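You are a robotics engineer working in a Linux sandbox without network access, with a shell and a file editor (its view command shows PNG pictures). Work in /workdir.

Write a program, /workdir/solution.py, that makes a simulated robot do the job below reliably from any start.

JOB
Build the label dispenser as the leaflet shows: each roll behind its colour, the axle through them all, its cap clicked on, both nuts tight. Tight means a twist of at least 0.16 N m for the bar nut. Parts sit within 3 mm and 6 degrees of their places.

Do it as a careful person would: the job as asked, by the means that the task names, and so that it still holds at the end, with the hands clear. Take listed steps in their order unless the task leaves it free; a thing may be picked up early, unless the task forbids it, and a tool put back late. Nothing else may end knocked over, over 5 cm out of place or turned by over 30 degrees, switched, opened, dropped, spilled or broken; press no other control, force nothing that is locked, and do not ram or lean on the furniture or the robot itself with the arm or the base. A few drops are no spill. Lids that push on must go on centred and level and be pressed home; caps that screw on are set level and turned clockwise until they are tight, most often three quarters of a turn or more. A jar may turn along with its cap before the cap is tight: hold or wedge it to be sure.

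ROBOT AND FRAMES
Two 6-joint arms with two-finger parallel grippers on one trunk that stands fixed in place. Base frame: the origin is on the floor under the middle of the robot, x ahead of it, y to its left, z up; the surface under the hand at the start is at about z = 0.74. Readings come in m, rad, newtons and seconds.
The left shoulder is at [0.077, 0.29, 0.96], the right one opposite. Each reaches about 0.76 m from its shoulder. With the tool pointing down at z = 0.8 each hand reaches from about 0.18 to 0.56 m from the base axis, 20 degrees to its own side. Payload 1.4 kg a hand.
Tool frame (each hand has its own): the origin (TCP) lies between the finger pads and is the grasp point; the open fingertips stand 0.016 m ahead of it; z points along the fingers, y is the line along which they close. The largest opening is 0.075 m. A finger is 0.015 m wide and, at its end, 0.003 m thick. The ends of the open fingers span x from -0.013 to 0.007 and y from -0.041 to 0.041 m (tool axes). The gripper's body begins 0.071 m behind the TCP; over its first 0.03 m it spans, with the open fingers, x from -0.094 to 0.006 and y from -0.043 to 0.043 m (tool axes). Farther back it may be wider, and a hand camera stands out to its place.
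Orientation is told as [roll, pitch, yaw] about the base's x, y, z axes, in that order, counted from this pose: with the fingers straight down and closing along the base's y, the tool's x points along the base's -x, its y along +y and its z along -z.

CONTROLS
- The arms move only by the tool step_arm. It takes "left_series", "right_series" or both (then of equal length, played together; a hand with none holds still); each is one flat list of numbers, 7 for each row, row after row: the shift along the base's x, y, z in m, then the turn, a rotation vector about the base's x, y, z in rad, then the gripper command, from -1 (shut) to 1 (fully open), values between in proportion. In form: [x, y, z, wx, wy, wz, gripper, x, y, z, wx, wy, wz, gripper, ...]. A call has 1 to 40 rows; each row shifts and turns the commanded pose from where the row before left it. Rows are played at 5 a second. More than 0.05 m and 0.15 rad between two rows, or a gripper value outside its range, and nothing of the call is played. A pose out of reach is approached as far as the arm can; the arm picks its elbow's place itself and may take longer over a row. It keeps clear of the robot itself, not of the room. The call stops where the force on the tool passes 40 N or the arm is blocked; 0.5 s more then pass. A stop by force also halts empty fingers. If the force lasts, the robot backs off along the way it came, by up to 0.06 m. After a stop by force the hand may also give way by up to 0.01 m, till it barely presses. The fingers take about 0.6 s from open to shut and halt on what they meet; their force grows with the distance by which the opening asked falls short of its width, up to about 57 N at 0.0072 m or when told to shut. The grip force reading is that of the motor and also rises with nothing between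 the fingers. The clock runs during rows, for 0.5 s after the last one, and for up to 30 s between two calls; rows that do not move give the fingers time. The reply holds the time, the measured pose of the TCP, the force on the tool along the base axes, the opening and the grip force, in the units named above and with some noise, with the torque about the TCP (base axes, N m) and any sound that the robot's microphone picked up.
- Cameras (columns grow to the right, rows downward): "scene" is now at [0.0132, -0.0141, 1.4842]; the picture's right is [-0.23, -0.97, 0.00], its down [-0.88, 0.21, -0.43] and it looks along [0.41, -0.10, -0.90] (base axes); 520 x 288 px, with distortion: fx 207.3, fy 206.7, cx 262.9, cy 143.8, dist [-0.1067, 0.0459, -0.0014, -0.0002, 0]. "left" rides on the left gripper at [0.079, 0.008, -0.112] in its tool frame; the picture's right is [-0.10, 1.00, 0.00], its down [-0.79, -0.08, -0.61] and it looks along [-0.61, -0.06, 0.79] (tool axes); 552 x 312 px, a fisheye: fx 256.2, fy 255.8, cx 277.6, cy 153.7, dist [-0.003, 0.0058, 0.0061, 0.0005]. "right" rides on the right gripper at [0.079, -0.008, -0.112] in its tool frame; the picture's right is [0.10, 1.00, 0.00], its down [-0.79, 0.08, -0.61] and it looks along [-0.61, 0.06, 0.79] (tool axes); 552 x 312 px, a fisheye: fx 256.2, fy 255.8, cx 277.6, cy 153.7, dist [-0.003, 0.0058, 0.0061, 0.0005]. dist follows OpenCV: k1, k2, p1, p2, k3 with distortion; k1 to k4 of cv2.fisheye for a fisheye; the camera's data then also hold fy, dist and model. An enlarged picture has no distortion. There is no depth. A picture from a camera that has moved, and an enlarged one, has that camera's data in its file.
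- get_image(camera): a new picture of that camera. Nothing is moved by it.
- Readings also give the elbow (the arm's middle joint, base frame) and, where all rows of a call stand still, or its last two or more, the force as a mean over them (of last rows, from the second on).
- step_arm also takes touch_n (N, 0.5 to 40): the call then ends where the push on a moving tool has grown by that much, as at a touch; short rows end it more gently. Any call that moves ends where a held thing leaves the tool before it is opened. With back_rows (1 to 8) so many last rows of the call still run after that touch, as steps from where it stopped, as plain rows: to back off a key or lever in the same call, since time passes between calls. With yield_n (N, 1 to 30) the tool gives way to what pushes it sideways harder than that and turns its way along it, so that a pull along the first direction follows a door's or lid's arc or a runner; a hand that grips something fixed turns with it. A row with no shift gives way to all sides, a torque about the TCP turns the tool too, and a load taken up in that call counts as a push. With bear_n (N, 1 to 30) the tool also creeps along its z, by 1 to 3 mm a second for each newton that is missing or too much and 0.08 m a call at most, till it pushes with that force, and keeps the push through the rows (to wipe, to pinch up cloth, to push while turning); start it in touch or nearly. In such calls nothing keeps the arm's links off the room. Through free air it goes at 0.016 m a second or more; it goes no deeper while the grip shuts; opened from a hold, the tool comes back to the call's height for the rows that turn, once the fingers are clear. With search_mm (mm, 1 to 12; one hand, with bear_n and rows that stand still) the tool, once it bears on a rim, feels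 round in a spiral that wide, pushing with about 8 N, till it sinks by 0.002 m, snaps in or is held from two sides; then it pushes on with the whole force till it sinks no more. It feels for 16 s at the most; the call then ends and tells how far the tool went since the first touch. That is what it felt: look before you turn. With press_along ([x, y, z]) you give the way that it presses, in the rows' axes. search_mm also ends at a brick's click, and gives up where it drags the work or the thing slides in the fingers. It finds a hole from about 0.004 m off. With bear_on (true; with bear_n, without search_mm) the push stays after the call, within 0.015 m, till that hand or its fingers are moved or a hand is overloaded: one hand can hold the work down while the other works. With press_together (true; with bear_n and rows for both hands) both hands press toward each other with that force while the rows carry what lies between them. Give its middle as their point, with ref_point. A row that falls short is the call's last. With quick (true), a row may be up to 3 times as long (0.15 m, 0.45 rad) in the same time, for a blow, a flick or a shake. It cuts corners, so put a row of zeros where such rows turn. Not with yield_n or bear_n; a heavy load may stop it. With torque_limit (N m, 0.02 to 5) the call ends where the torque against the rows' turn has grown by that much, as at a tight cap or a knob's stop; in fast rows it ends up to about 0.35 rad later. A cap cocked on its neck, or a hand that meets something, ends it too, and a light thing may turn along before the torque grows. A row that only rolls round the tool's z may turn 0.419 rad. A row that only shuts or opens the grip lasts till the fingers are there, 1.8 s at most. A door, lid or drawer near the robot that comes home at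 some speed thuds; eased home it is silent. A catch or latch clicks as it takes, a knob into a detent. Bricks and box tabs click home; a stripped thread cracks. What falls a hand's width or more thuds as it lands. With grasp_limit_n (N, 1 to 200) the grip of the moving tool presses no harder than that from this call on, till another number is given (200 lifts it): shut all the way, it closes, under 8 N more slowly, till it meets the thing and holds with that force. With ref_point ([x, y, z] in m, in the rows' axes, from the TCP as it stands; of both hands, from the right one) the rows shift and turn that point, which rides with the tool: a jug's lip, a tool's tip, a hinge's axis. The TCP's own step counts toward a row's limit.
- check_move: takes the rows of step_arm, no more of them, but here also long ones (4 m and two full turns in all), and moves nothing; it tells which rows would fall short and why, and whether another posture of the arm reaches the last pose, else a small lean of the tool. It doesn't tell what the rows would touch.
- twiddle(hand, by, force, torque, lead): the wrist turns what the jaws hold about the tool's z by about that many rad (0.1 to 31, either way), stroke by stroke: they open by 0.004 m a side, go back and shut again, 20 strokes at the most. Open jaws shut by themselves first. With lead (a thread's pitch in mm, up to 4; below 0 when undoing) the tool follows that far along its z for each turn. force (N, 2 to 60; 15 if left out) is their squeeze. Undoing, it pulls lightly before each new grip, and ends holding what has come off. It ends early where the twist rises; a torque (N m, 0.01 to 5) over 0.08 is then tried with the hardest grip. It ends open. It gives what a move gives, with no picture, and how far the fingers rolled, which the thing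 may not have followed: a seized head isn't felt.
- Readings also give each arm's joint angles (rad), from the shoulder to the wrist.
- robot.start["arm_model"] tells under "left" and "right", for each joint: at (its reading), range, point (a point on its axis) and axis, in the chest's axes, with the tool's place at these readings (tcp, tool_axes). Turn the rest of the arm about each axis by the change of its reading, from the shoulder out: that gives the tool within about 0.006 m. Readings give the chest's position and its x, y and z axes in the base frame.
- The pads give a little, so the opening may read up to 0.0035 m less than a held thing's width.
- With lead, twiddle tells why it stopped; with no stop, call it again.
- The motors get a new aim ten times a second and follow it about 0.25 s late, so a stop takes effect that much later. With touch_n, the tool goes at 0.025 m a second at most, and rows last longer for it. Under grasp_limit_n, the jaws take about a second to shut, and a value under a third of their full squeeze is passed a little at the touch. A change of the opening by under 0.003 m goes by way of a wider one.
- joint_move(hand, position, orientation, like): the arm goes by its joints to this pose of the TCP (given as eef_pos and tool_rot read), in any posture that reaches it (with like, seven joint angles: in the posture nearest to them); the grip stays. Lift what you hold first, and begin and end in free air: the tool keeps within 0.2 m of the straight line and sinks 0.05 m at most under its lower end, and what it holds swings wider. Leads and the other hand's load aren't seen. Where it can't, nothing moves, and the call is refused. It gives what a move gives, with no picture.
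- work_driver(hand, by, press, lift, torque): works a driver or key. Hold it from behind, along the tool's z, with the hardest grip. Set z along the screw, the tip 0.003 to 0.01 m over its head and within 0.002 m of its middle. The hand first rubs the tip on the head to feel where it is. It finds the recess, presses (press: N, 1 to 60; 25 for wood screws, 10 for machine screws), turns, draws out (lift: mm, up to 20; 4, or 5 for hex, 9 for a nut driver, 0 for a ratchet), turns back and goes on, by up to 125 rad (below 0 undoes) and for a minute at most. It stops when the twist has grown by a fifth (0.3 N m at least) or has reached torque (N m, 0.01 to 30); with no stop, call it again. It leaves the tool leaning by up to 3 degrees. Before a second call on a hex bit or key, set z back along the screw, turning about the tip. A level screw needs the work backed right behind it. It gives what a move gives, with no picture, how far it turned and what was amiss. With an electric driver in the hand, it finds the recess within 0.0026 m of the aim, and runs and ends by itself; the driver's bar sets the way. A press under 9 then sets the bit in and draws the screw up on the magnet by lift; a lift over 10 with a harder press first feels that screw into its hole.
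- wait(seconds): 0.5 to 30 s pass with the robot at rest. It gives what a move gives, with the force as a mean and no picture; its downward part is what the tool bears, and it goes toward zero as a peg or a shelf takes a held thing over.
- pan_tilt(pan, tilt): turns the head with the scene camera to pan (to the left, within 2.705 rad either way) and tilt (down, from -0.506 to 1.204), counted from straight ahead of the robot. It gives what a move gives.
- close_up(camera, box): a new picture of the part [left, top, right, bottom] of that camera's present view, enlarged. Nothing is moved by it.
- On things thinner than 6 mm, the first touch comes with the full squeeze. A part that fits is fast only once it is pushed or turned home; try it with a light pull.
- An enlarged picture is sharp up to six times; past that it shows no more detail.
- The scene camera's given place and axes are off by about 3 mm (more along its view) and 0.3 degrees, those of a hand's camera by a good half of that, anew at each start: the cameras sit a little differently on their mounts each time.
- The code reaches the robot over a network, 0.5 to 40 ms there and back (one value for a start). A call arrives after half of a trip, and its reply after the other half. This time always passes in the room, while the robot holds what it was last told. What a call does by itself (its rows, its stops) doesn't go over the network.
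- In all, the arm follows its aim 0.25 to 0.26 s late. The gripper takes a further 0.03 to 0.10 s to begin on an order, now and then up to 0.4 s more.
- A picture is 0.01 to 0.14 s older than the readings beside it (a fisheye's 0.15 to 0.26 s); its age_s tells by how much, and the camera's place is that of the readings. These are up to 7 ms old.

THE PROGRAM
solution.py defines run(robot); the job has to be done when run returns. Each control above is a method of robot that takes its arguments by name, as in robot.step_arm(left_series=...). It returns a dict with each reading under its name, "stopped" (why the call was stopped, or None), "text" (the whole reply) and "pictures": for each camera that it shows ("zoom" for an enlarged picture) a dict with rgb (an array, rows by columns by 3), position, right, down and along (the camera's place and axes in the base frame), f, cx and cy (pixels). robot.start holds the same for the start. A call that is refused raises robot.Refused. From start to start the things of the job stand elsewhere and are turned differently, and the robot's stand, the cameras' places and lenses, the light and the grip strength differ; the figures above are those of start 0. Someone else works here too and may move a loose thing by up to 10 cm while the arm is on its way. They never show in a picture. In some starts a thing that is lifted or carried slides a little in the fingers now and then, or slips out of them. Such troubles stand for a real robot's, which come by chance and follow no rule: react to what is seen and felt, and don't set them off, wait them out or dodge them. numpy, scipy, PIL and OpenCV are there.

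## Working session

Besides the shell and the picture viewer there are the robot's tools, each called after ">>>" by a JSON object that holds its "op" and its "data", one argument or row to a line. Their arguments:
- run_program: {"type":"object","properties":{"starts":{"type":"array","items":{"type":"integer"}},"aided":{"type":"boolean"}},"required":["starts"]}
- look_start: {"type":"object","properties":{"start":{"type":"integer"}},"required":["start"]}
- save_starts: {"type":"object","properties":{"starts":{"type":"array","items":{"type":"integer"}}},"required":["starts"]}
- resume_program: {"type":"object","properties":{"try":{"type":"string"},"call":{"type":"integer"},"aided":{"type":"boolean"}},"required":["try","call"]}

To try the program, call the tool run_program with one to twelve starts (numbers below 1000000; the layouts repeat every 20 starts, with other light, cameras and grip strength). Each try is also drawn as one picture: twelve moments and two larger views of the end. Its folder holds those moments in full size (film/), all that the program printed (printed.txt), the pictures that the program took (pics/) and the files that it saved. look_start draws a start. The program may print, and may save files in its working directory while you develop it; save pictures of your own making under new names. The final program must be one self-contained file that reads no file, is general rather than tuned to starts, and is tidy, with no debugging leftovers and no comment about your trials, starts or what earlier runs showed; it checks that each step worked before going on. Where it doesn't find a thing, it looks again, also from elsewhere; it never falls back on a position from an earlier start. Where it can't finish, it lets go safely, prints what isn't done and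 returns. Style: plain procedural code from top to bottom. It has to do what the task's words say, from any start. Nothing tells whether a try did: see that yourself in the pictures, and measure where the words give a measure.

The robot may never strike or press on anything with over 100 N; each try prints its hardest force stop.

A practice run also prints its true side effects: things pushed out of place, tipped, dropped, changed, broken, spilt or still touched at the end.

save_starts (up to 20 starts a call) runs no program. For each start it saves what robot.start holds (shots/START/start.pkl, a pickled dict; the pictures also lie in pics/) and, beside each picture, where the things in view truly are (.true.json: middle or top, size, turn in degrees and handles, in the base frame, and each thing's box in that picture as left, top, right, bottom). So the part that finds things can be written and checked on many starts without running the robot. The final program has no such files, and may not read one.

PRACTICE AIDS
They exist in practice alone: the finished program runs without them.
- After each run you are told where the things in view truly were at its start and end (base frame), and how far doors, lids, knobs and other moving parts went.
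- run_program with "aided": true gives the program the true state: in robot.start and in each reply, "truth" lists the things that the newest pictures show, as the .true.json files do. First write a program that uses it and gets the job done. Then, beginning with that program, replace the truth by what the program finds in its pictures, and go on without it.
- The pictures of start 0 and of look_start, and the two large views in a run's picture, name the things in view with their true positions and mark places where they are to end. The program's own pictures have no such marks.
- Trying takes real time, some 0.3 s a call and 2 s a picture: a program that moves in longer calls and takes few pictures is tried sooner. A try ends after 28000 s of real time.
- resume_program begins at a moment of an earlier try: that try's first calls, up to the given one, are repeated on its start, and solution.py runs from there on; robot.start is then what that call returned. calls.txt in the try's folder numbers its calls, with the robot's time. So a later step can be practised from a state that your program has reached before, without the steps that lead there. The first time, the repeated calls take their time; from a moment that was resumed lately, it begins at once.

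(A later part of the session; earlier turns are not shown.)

>>> {"op": "run_program", "data": {
  "starts": [3],
  "aided": true
}}

```text
start 3: the program ran to its end; ended at 84 s after 71 calls; force stops 0; side effects: none; picture: runs/008_start3/film.png
truly, at the start (base frame, m): end plate middle [0.307, 0.332, 0.787], turned -90.0 degrees; divider middle [0.307, 0.406, 0.787], turned -90.0 degrees; divider middle [0.307, 0.184, 0.787], turned -90.0 degrees; divider middle [0.307, 0.295, 0.787], turned -90.0 degrees; divider middle [0.307, 0.369, 0.787], turned -90.0 degrees; divider middle [0.307, 0.258, 0.787], turned -90.0 degrees; end plate middle [0.307, 0.221, 0.787], turned -90.0 degrees; red label roll middle [0.282, -0.375, 0.779], turned -51.0 degrees; orange label roll middle [0.397, -0.215, 0.779], turned -51.0 degrees; yellow label roll middle [0.282, -0.295, 0.779], turned -51.0 degrees; green label roll middle [0.282, -0.215, 0.779], turned -51.0 degrees; blue label roll middle [0.397, -0.375, 0.779], turned -51.0 degrees; purple label roll middle [0.397, -0.295, 0.779], turned -51.0 degrees; axle middle [0.417, -0.004, 0.768], turned -19.0 degrees; guide bar middle [0.469, 0.0, 0.765], turned -90.0 degrees; axle cap middle [0.432, 0.16, 0.759], turned 33.0 degrees
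truly, at the end (base frame, m): end plate middle [0.307, 0.332, 0.787], turned -90.0 degrees; divider middle [0.307, 0.406, 0.787], turned -90.0 degrees; divider middle [0.307, 0.184, 0.787], turned -90.0 degrees; divider middle [0.307, 0.295, 0.787], turned -90.0 degrees; divider middle [0.307, 0.369, 0.787], turned -90.0 degrees; divider middle [0.307, 0.258, 0.787], turned -90.0 degrees; end plate middle [0.307, 0.221, 0.787], turned -90.0 degrees; red label roll middle [0.282, -0.375, 0.779], turned -51.0 degrees; orange label roll middle [0.397, -0.215, 0.779], turned -51.0 degrees; yellow label roll middle [0.282, -0.295, 0.779], turned -51.0 degrees; green label roll middle [0.282, -0.215, 0.779], turned -51.0 degrees; blue label roll middle [0.397, -0.375, 0.779], turned -51.0 degrees; purple label roll middle [0.397, -0.295, 0.779], turned -51.0 degrees; axle middle [0.417, -0.004, 0.768], turned -19.0 degrees; guide bar middle [0.469, 0.0, 0.765], turned -90.0 degrees; axle cap middle [0.432, 0.16, 0.759], turned 33.0 degrees
```

```bash
cd /workdir; d=$(ls -d runs/* | tail -1); echo $d; grep -v '^#' $d/log.txt
```

```text
runs/008_start3
   fit1 base ['s'] ok {'share': 0.98, 'count': 530.0, 'surprise': 0.52} moved [-1.92  1.15  0.6   0.07 -0.    0.11] 0.05s
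   fit2 base ['l'] ok {'share': 0.98, 'count': 525.0, 'surprise': 1.97} moved [-0.78 10.61 -4.76  1.87  1.5   1.4 ] 0.08s
   fit3 base ['l'] ok {'share': 0.98, 'count': 380.0, 'surprise': 0.88} moved [ 1.33 -0.86  0.45 -0.01  0.13  0.03] 0.07s
   fit4 base ['l'] ok {'share': 0.99, 'count': 494.0, 'surprise': 1.57} moved [ 2.05  0.45 -1.74  0.2  -0.01  0.05] 0.04s
   fit5 base ['l'] ok {'share': 0.98, 'count': 534.0, 'surprise': 1.23} moved [-0.7  -0.78 -0.45  0.16  0.15 -0.01] 0.06s
   fit6 base ['l'] ok {'share': 0.97, 'count': 508.0, 'surprise': 1.01} moved [-0.03 -0.96  0.95 -0.11  0.03 -0.  ] 0.05s
   fit7 base ['l'] ok {'share': 0.98, 'count': 398.0, 'surprise': 1.63} moved [ 0.82  2.71 -1.28  0.12 -0.06  0.23] 0.05s
   fit8 plate 1 ['l'] ok {'share': 0.65, 'count': 162.0, 'surprise': 1.03} moved [ 0.64 -0.58  0.3  -0.5   0.1   0.01] 0.06s
   fit9 base ['r'] ok {'share': 0.99, 'count': 548.0, 'surprise': 1.9} moved [-9.62  5.34 -2.01  0.57  0.92 -3.73] 0.09s
   fit10 base ['r'] ok {'share': 0.98, 'count': 378.0, 'surprise': 1.03} moved [-0.93  1.61 -0.24  0.23 -0.06  0.05] 0.07s
   fit11 base ['r'] ok {'share': 1.0, 'count': 463.0, 'surprise': 1.23} moved [ 1.08 -0.23  1.35 -0.02 -0.04 -0.13] 0.07s
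   fit12 base ['r'] ok {'share': 0.98, 'count': 509.0, 'surprise': 2.34} moved [-1.95 -3.46 -2.92 -0.4   0.29  0.05] 0.06s
   fit13 base ['r'] ok {'share': 0.97, 'count': 512.0, 'surprise': 1.45} moved [-0.17  2.05  0.59  0.25 -0.06 -0.07] 0.04s
   fit14 base ['r'] ok {'share': 0.91, 'count': 462.0, 'surprise': 1.51} moved [-0.58  0.06  0.28 -0.24  0.07 -0.07] 0.08s
   fit15 plate 1 ['r'] ok {'share': 0.78, 'count': 112.0, 'surprise': 2.21} moved [-0.62 -0.12 -0.03 -0.03 -0.1   0.2 ] 0.02s
   fit16 base ['l'] ok {'share': 0.97, 'count': 487.0, 'surprise': 0.63} moved [ 0.18 -0.63  0.02 -0.05  0.03 -0.01] 0.05s
   fit17 base ['l'] ok {'share': 0.92, 'count': 406.0, 'surprise': 0.9} moved [ 0.24 -1.23 -0.04 -0.12  0.06 -0.15] 0.06s
left [ 17.3  -21.4   14.57 -40.42  -5.53 -17.4 ] [ 0.    1.11  1.03 11.91 10.17  0.  ] [ 1.12 -0.89 -2.71 -0.86  0.77  0.25]
right [ -5.57  -0.69  -3.63   2.33  16.09 -64.69] [ 0.    0.72  0.98 10.02  9.29  0.  ] [ 0.16  0.94 -0.72  0.44 -0.04 -0.37]
[332.84  -3.32 770.6   -0.     0.    -0.51]
```

```bash
cd /workdir && ls -la . src runs && cat build.py
```

```text
.:
total 124
drwxr-xr-x  8 agent agent  4096 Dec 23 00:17 .
drwxr-xr-x 22 root  root   4096 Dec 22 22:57 ..
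-rw-r--r--  1 agent agent  2426 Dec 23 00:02 ba1.py
-rw-r--r--  1 agent agent  1869 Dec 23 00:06 ba2.py
-rw-r--r--  1 agent agent  1115 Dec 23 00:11 ba3.py
-rw-r--r--  1 agent agent   360 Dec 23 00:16 build.py
-rw-r--r--  1 agent agent  1000 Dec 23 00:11 dims.py
-rw-r--r--  1 agent agent  2557 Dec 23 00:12 dims2.py
-rw-r--r--  1 agent agent  2096 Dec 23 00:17 exp1.py
-rw-r--r--  1 agent agent  2791 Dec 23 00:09 explib.py
-rw-r--r--  1 agent agent   452 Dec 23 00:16 fm.py
-rw-r--r--  1 agent agent  4963 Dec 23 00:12 geo0.py
-rw-r--r--  1 agent agent  1137 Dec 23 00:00 mont.py
drwxr-xr-x  2 agent agent  4096 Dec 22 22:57 pics
drwxr-xr-x 12 agent agent  4096 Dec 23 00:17 runs
drwxr-xr-x 22 agent agent  4096 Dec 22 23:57 shots
-rw-r--r--  1 agent agent 38167 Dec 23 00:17 solution.py
drwxr-xr-x  2 agent agent  4096 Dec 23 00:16 src
drwxr-xr-x  3 agent agent  4096 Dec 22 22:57 start0
drwxr-xr-x  2 agent agent  4096 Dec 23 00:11 tmp

runs:
total 48
drwxr-xr-x 12 agent agent 4096 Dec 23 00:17 .
drwxr-xr-x  8 agent agent 4096 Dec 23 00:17 ..
drwxr-xr-x  3 agent agent 4096 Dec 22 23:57 002_start1
drwxr-xr-x  4 agent agent 4096 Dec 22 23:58 003_start3
drwxr-xr-x  4 agent agent 4096 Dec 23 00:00 004_start3
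drwxr-xr-x  4 agent agent 4096 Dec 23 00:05 005_start11
drwxr-xr-x  4 agent agent 4096 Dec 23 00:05 005_start3
drwxr-xr-x  4 agent agent 4096 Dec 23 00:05 005_start5
drwxr-xr-x  4 agent agent 4096 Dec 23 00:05 005_start6
drwxr-xr-x  4 agent agent 4096 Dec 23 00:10 006_start3
drwxr-xr-x  5 agent agent 4096 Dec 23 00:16 007_start3
drwxr-xr-x  5 agent agent 4096 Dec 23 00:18 008_start3

src:
total 52
drwxr-xr-x 2 agent agent  4096 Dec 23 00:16 .
drwxr-xr-x 8 agent agent  4096 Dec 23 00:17 ..
-rw-r--r-- 1 agent agent  2972 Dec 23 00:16 a_geometry.py
-rw-r--r-- 1 agent agent  6914 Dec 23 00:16 b_shapes.py
-rw-r--r-- 1 agent agent  8207 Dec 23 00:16 c_filter.py
-rw-r--r-- 1 agent agent 12127 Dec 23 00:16 d_vision.py
-rw-r--r-- 1 agent agent  3746 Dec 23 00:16 dev.py
-rw-r--r-- 1 agent agent  2103 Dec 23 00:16 e_motion.py
import sys,glob
# build.py [exp.py] [--final]
parts=sorted(glob.glob('/workdir/src/[a-z]_*.py'))
s=''.join(open(p).read() for p in parts)
if '--final' not in sys.argv:
    s+='\n\n'+open('/workdir/src/dev.py').read()
    for a in sys.argv[1:]: s+=open(a).read()
else: s=s.rstrip()+'\n'
compile(s,'solution.py','exec')
open('/workdir/solution.py','w').write(s)
```

```bash
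cd /workdir && cat src/a_geometry.py src/b_shapes.py src/c_filter.py
```

```text
"""Builds the label dispenser: guide bar, nuts, end plates, dividers, rolls, axle and cap.

The arms' own readings are a few millimetres and degrees off, so every step is guided by pictures.
One Kalman filter holds the errors of the arms and cameras and the poses of all parts; it is fed by
fitting the parts' outlines to the edges in enlarged pictures.
"""
import itertools

import cv2
import numpy as np
from scipy.spatial import ConvexHull

HANDS = ("left", "right")
X, Y, Z = np.eye(3)
TOOL_DOWN = np.diag([-1.0, 1.0, -1.0])
MAX_OPENING = 0.075

ROBOT = {}    # the robot, its newest readings and the cameras' lenses
ARMS = {}     # for each hand: kinematic model, read and commanded pose, what it holds
FRAMES = {}   # parts, fingers and cameras, each posed on a parent frame
BELIEF = {}   # the filter's state vector and covariance


class Trouble(Exception):
    """A step did not work."""


# ---------------------------------------------------------------- rigid motions

def turn(vector):
    """Rotation matrix of a rotation vector."""
    return cv2.Rodrigues(np.asarray(vector, float))[0]


def turn_vector(rotation):
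    """Rotation vector of a rotation matrix."""
    sine = (rotation - rotation.T)[[2, 0, 1], [1, 2, 0]] / 2
    if np.linalg.norm(sine) < 1e-3 and np.trace(rotation) > 0:
        return sine
    return cv2.Rodrigues(np.ascontiguousarray(rotation))[0].ravel()


def pose(position=(0, 0, 0), rotation=np.eye(3)):
    matrix = np.eye(4)
    matrix[:3, :3] = rotation
    matrix[:3, 3] = position
    return matrix


def inverse(matrix):
    return pose(-matrix[:3, :3].T @ matrix[:3, 3], matrix[:3, :3].T)


def apply(matrix, points):
    return np.asarray(points, float) @ matrix[:3, :3].T + matrix[:3, 3]


def shifted(matrix, shift):
    return pose(shift) @ matrix


def turned_about(point, vector):
    """The motion that turns everything about an axis through a point."""
    rotation = turn(vector)
    return pose(point - rotation @ point, rotation)


def difference(goal, start):
    """Shift and rotation vector that lead from one pose to another."""
    return np.r_[goal[:3, 3] - start[:3, 3], turn_vector(goal[:3, :3] @ start[:3, :3].T)]


def unit(vector):
    return vector / np.linalg.norm(vector, axis=-1, keepdims=True)


def angle_between(first, second):
    return np.arctan2(np.linalg.norm(np.cross(first, second)), first @ second)


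def shortest_turn(start, end):
    """Rotation vector that takes one direction to another."""
    axis = np.cross(start, end)
    return axis / max(np.linalg.norm(axis), 1e-9) * angle_between(start, end)


def downward(yaw=0.0, pitch=0.0, roll=0.0):
    """Tool orientation: straight down, then tilted, then turned about the vertical."""
    return turn(yaw * Z) @ turn(pitch * Y) @ turn(roll * X) @ TOOL_DOWN


def twists(axes, points):
    """Columns of velocity at the origin and spin, for turns about axes through points."""
    return np.vstack([np.cross(points, axes).T, axes.T])


# ---------------------------------------------------------------- the kit and the hands (metres)

BASE_HEIGHT = 0.022
BASE_FRONT, BASE_BACK, BASE_HALF = -0.068, 0.040, 0.145
SLOT_PITCH, SLOT_DEPTH = 0.034, 0.012
STUD_X, STUD_Y, STUD_HEIGHT, WASHER_HEIGHT = -0.052, 0.128, 0.0226, 0.0016
BAR_HEIGHT = 0.012
PLATE_RADIUS, PLATE_FOOT, PLATE_HALF, PLATE_HOLE = 0.028, 0.044, 0.0025, 0.006
AXLE_HEIGHT = PLATE_FOOT - SLOT_DEPTH
AXLE_HALF, KNOB_LENGTH = 0.121, 0.018
ROLL_RADIUS, ROLL_HALF = 0.027, 0.012
NUT_HEIGHT, NUT_BOSS = 0.018, 0.007
CAP_HALF = 0.010
ALONG_Y = pose(rotation=turn(-np.pi / 2 * X))


def polyline(corners, step=0.003, closed=False):
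    """Edge samples, each a point and a direction, along straight lines."""
    corners = np.array(corners, float)
    ends = np.roll(corners, -1, axis=0) if closed else corners[1:]
    samples = []
    for start, end in zip(corners, ends):
        count = max(1, round(np.linalg.norm(end - start) / step))
        along = (np.arange(count)[:, None] + 0.5) / count
        samples.append(np.hstack([start + along * (end - start), np.tile(unit(end - start), (count, 1))]))
    return np.vstack(samples)


def ring(radius, centre, count=32):
    """Edge samples on a circle about the z axis."""
    angles = np.linspace(0, 2 * np.pi, count, endpoint=False)
    outward = np.c_[np.cos(angles), np.sin(angles), 0 * angles]
    return np.hstack([np.array(centre) + radius * outward, np.cross(Z, outward)])


def placed(matrix, edges):
    return np.hstack([apply(matrix, edges[:, :3]), edges[:, 3:] @ matrix[:3, :3].T])


def rectangle(xs, ys, z):
    return [(xs[0], ys[0], z), (xs[1], ys[0], z), (xs[1], ys[1], z), (xs[0], ys[1], z)]


def box(xs, ys, zs):
    return np.array(list(itertools.product(xs, ys, zs)), float)


def turned_body(profile, count=24):
    """Corners of a body of revolution about z, given as (radius, height) pairs."""
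    return np.vstack([ring(radius, (0, 0, height), count)[:, :3] for radius, height in profile])


def shape(edges=(), solids=(), rounds=()):
    """A model: sharp edges, convex solids (as corners) and cylinders (pose, radius, from, to)."""
    planes = [np.unique(ConvexHull(corners).equations.round(7), axis=0) for corners in solids]
    return {"edges": np.vstack([np.zeros((0, 6)), *edges]), "rounds": list(rounds),
            "corners": list(solids), "planes": planes}


def base_shape():
    outline = (BASE_FRONT, BASE_BACK), (-BASE_HALF, BASE_HALF)
    edges = [polyline(rectangle(*outline, 0), 0.004, True)]
    solids, rounds = [box(*outline, (-BASE_HEIGHT, 0))], []
    for y in np.arange(-3, 4) * SLOT_PITCH:
        edges.append(polyline(rectangle((-0.0285, 0.0285), (y - 0.003, y + 0.003), 0), 0.003, True))
    for y, side in itertools.product(np.arange(-2.5, 3) * SLOT_PITCH, (-1, 1)):
        section = [(0.006, 0), (0.0195, 0), (0.0205, 0.011)]
        solids.append(np.array([(side * x, y + half, z) for x, z in section for half in (-0.01, 0.01)]))
    for y in (-STUD_Y, STUD_Y):
        stud = pose((STUD_X, y, 0))
        edges.append(ring(0.008, (STUD_X, y, WASHER_HEIGHT), 16))
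        solids.append(apply(stud, turned_body([(0.003, 0), (0.003, STUD_HEIGHT)], 12)))
        rounds.append((stud, 0.003, 0.004, STUD_HEIGHT - 0.002))
    return shape(edges, solids, rounds)


def bar_shape():
    outline, top = ((-0.008, 0.008), (-0.14, 0.14)), BAR_HEIGHT / 2
    edges = [polyline(rectangle(*outline, z), 0.004, True) for z in (-top, top)]
    edges += [polyline([(x, y, -top), (x, y, top)]) for x, y in itertools.product(*outline)]
    edges += [ring(0.0036, (0, y, z), 16) for y in (-STUD_Y, STUD_Y) for z in (-top, top)]
    return shape(edges, [box(*outline, (-top, top))])


def plate_shape():
    """The origin is the middle of the hole; the plate's thickness lies along y."""
    arc = [(PLATE_RADIUS * np.cos(a), PLATE_RADIUS * np.sin(a)) for a in np.linspace(0, np.pi, 17)]
    outline = arc + [(-PLATE_RADIUS, -PLATE_FOOT), (PLATE_RADIUS, -PLATE_FOOT)]
    faces = [np.array([(x, y, z) for x, z in outline]) for y in (-PLATE_HALF, PLATE_HALF)]
    edges = [polyline(face, 0.0025, True) for face in faces]
    edges += [polyline([faces[0][k], faces[1][k]], 0.001) for k in (-2, -1)]
    edges += [placed(ALONG_Y, ring(PLATE_HOLE, (0, 0, y), 20)) for y in (-PLATE_HALF, PLATE_HALF)]
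    return shape(edges, [np.vstack(faces)])


def roll_shape():
    edges = [placed(ALONG_Y, ring(radius, (0, 0, y), count))
             for y in (-ROLL_HALF, ROLL_HALF) for radius, count in ((ROLL_RADIUS, 64), (0.012, 20))]
    body = turned_body([(ROLL_RADIUS, -ROLL_HALF), (ROLL_RADIUS, ROLL_HALF)])
    return shape(edges, [apply(ALONG_Y, body)], [(ALONG_Y, ROLL_RADIUS, -ROLL_HALF, ROLL_HALF)])


def axle_shape():
    """The tip points along y."""
    neck, cone = KNOB_LENGTH - AXLE_HALF, AXLE_HALF - 0.01
    knob = [(0.012, 0.001 - AXLE_HALF), (0.012, neck)]
    edges = [placed(ALONG_Y, ring(radius, (0, 0, y), 32)) for radius, y in knob]
    edges.append(placed(ALONG_Y, ring(0.002, (0, 0, AXLE_HALF), 12)))
    bodies = [turned_body(knob), turned_body([(0.005, neck), (0.005, cone), (0.002, AXLE_HALF)], 16)]
    rounds = [(ALONG_Y, 0.012, knob[0][1], neck), (ALONG_Y, 0.005, neck, cone)]
    return shape(edges, [apply(ALONG_Y, body) for body in bodies], rounds)


def nut_shape():
    """The origin is the middle of the underside."""
    head, boss = [(0.012, NUT_BOSS), (0.012, NUT_HEIGHT)], [(0.008, 0), (0.008, NUT_BOSS)]
    edges = [ring(radius, (0, 0, z), 40) for radius, z in head]
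    edges += [ring(0.0033, (0, 0, NUT_HEIGHT), 24), ring(0.008, (0, 0, 0), 20)]
    return shape(edges, [turned_body(head), turned_body(boss)], [(pose(), 0.012, NUT_BOSS, NUT_HEIGHT)])


def cap_shape():
    """The closed end points along z."""
    profile = [(0.012, -CAP_HALF), (0.012, CAP_HALF - 0.002), (0.010, CAP_HALF)]
    edges = [ring(radius, (0, 0, z), 40) for radius, z in profile]
    return shape(edges, [turned_body(profile)], [(pose(), 0.012, -CAP_HALF, CAP_HALF - 0.002)])


def finger_shape(side):
    """One finger in tool axes, with its pad in the plane y = 0."""
    tip = box((-0.005, 0.004), (0, 0.003), (0.016,))
    knee = box((-0.018, 0.007), (0, 0.007), (-0.006,))
    root = box((-0.07, 0.007), (0, 0.028), (-0.071,))
    mirror = np.array([1, side, 1])
    return shape([], [np.vstack([tip, knee]) * mirror, np.vstack([knee, root]) * mirror])


def hand_shape():
    """The gripper's body and motor in tool axes."""
    motor = apply(pose((-0.044, 0, 0)), turned_body([(0.032, -0.19), (0.032, -0.09)], 12))
    return shape([], [box((-0.094, 0.006), (-0.048, 0.048), (-0.101, -0.071)), motor])


SHAPES = {"base": base_shape(), "bar": bar_shape(), "plate": plate_shape(), "roll": roll_shape(),
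          "axle": axle_shape(), "nut": nut_shape(), "cap": cap_shape(), "hand": hand_shape(),
          "finger -1": finger_shape(-1), "finger 1": finger_shape(1), "none": shape()}


# ---------------------------------------------------------------- kinematics

def chain(hand, angles):
    """The tool's pose and each joint's axis and place at these joint angles."""
    arm = ARMS[hand]
    motion, axes, points = pose(), [], []
    for axis, point, angle in zip(arm["axes"], arm["points"], angles - arm["home"]):
        axes.append(motion[:3, :3] @ axis)
        points.append(apply(motion, point))
        motion = motion @ turned_about(point, angle * axis)
    return motion @ arm["tool"], np.array(axes), np.array(points)


def joints_for(hand, goal):
    """Joint angles that put the tool at a pose, and the smallest room that a joint has left."""
    arm = ARMS[hand]
    reach = goal[:3, 3] - 0.044 * goal[:3, 0] - 0.15 * goal[:3, 2] - arm["points"][0]
    heading = np.arctan2(reach[1], reach[0]) * arm["axes"][0][2]
    angles = np.array([heading, 0.6, 1.5, 1.0, 1.57, 0.0])
    for _ in range(25):
        tool, axes, points = chain(hand, angles)
        error = difference(goal, tool)
        if np.abs(error).max() < 1e-4:
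            low, high = arm["range"].T
            return angles, min((angles - low).min(), (high - angles).min(), angles[2] - 0.25)
        jacobian = twists(axes, points - tool[:3, 3])
        step = np.linalg.solve(jacobian.T @ jacobian + 1e-5 * np.eye(6), jacobian.T @ error)
        angles = angles + step / max(1.0, np.abs(step).max() / 0.6)
    return angles, -1.0


def gravity_torques(tool, axes, points):
    """Rough torque of the arm's own weight on each joint."""
    weights = [(1, 1.5, points[1:3].mean(0)), (2, 1.0, points[2:4].mean(0)), (3, 0.5, points[4]),
               (5, 0.9, apply(tool, (-0.03, 0, -0.11)))]
    torques = np.zeros(6)
    for last, mass, centre in weights:
        moments = np.cross(centre - points, -9.81 * mass * Z)
        torques[:last + 1] += (moments * axes).sum(1)[:last + 1]
    return torques


# ---------------------------------------------------------------- the filter

JOINT_OFFSET = np.array([0.012, 0.025, 0.02, 0.04, 0.04, 0.05])
JOINT_SAG = np.array([0, 0.001, 0.001, 0.012, 0.010, 0])
JOINT_PLAY = np.array([0.003, 0.002, 0.003, 0.003, 0.003, 0.003])


def new_states(spread, mean=0.0):
    """Appends states to the filter and returns their indices."""
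    count = len(BELIEF["mean"])
    BELIEF["mean"] = np.r_[BELIEF["mean"], np.zeros(len(spread)) + mean]
    BELIEF["cov"] = np.pad(BELIEF["cov"], (0, len(spread)))
    indices = np.arange(count, count + len(spread))
    BELIEF["cov"][indices, indices] = np.square(spread)
    return indices


def fade(indices, keep, spread):
    """Lets states forget: each keeps a share of its value and tends to the given spread."""
    BELIEF["mean"][indices] *= keep
    BELIEF["cov"][indices] *= np.reshape(keep, (-1, 1))
    BELIEF["cov"][:, indices] *= keep
    BELIEF["cov"][indices, indices] += (1 - np.square(keep)) * np.square(spread)


def loosen(name, spread):
    """Allows for a part having moved by about this much, in its own axes."""
    indices = FRAMES[name]["states"]
    BELIEF["cov"][indices, indices] += np.square(spread)


def set_frame(name, parent, local, spread, kind=None):
    """Poses a frame on its parent, forgetting what was known of it."""
    if name not in FRAMES:
        FRAMES[name] = {"states": new_states(np.zeros(6)), "kind": kind or "none"}
    FRAMES[name].update(parent=parent, local=local)
    fade(FRAMES[name]["states"], np.zeros(6), spread)


def attach(name, parent, spread):
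    """Hands a part over to another parent, where it is now."""
    set_frame(name, parent, inverse(where(parent)) @ where(name), spread)


def arm_error(hand, angles, mean):
    """The motion from the read to the true tool pose, and its change with the filter's states."""
    arm = ARMS[hand]
    read, axes, points = chain(hand, angles)
    torques = gravity_torques(read, axes, points)
    error = mean[arm["offset"]] + mean[arm["play"]] + mean[arm["sag"]] * torques
    true, axes, points = chain(hand, angles + error)
    jacobian = np.zeros((6, len(mean)))
    jacobian[:, arm["offset"]] = jacobian[:, arm["play"]] = twists(axes, points)
    jacobian[:, arm["sag"]] = twists(axes, points) * torques
    return true @ inverse(read), jacobian


def frame(name, mean):
    """The pose of a hand or frame, and its twist for a change of each of the filter's states."""
    if name == "room":
        return pose(), np.zeros((6, len(mean)))
    if name in HANDS:
        error, jacobian = arm_error(name, ARMS[name]["angles"], mean)
        return error @ ARMS[name]["read"], jacobian
    entry = FRAMES[name]
    matrix, jacobian = frame(entry["parent"], mean)
    error = mean[entry["states"]]
    matrix = matrix @ entry["local"] @ pose(error[:3], turn(error[3:]))
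    jacobian[:3, entry["states"][:3]] = matrix[:3, :3] @ turn(-error[3:])
    jacobian[:, entry["states"][3:]] = twists(matrix[:3, :3].T, matrix[:3, 3])
    return matrix, jacobian


def where(name, seen_from="room"):
    """The best estimate of a pose."""
    return inverse(frame(seen_from, BELIEF["mean"])[0]) @ frame(name, BELIEF["mean"])[0]


def reading_for(hand, goal):
    """The pose that the arm reads when the tool truly is at the goal, with its joint angles."""
    mean = BELIEF["mean"].copy()
    mean[ARMS[hand]["play"]] = 0
    reading = inverse(arm_error(hand, ARMS[hand]["angles"], mean)[0]) @ goal
    angles, room = joints_for(hand, reading)
    return inverse(arm_error(hand, angles, mean)[0]) @ goal, angles, room


def note_readings(reply):
    """Takes over the readings of a reply, and lets the filter follow the arms."""
    ROBOT["last"] = reply
    for hand in HANDS:
        arm = ARMS[hand]
        roll, pitch, yaw = reply[hand + "_tool_rot"]
        angles = np.array(reply[hand + "_joint angles"])[arm["joints"]]
        travel = np.abs(angles - arm["angles"])
        if travel.max() > 0:
            fade(arm["play"], np.exp(-travel / 0.02 - travel.max() / 0.2), JOINT_PLAY)
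            BELIEF["cov"][arm["offset"], arm["offset"]] += min(travel.max(), 0.5) * 0.002 ** 2
        arm.update(read=pose(reply[hand + "_eef_pos"], downward(yaw, pitch, roll)), angles=angles,
                   gap=reply[hand + "_finger_gap"])
        for side in (-1, 1):
            FRAMES[f"{hand} finger {side}"]["local"] = pose(side * arm["gap"] / 2 * Y)


def camera_pose(picture):
    axes = np.array([picture["right"], picture["down"], picture["along"]], float).T
    return pose(picture["position"], turn(turn_vector(axes)))


def set_up(robot):
    """Fills the tables from what the robot tells at the start."""
    start = robot.start
    for table in (ROBOT, ARMS, FRAMES, BELIEF):
        table.clear()
    ROBOT.update(robot=robot, lenses=dict(start["pictures"]), random=np.random.default_rng(0))
    BELIEF.update(mean=np.zeros(0), cov=np.zeros((0, 0)))
    chest = pose(start["chest position"], np.array(start["chest axes"], float).T)
    for hand in HANDS:
        model = start["arm_model"][hand]
        joints = np.flatnonzero(np.abs(model["axis"]).sum(1))
        home = np.array(model["at"])[joints]
        ARMS[hand] = {
            "joints": joints, "home": home, "angles": home, "range": np.array(model["range"])[joints],
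            "axes": unit(np.array(model["axis"])[joints]) @ chest[:3, :3].T,
            "points": apply(chest, np.array(model["point"])[joints]),
            "tool": chest @ pose(model["tcp"], turn(turn_vector(np.array(model["tool_axes"]).T))),
            "offset": new_states(JOINT_OFFSET), "play": new_states(JOINT_PLAY),
            "sag": new_states(JOINT_SAG / 2, JOINT_SAG), "opening": MAX_OPENING, "holds": None}
        set_frame(hand + " body", hand, pose(), np.zeros(6), "hand")
        for side in (-1, 1):
            set_frame(f"{hand} finger {side}", hand, pose(), np.zeros(6), f"finger {side}")
    note_readings(start)
    for hand in HANDS:
        ARMS[hand]["aim"] = ARMS[hand]["read"]
        mount = inverse(ARMS[hand]["read"]) @ camera_pose(start["pictures"][hand])
        set_frame(hand + " camera", hand, mount, [0.002] * 3 + [0.003] * 3)
    set_frame("scene camera", "room", camera_pose(start["pictures"]["scene"]),
              [0.003, 0.003, 0.005] + [0.005] * 3)
```

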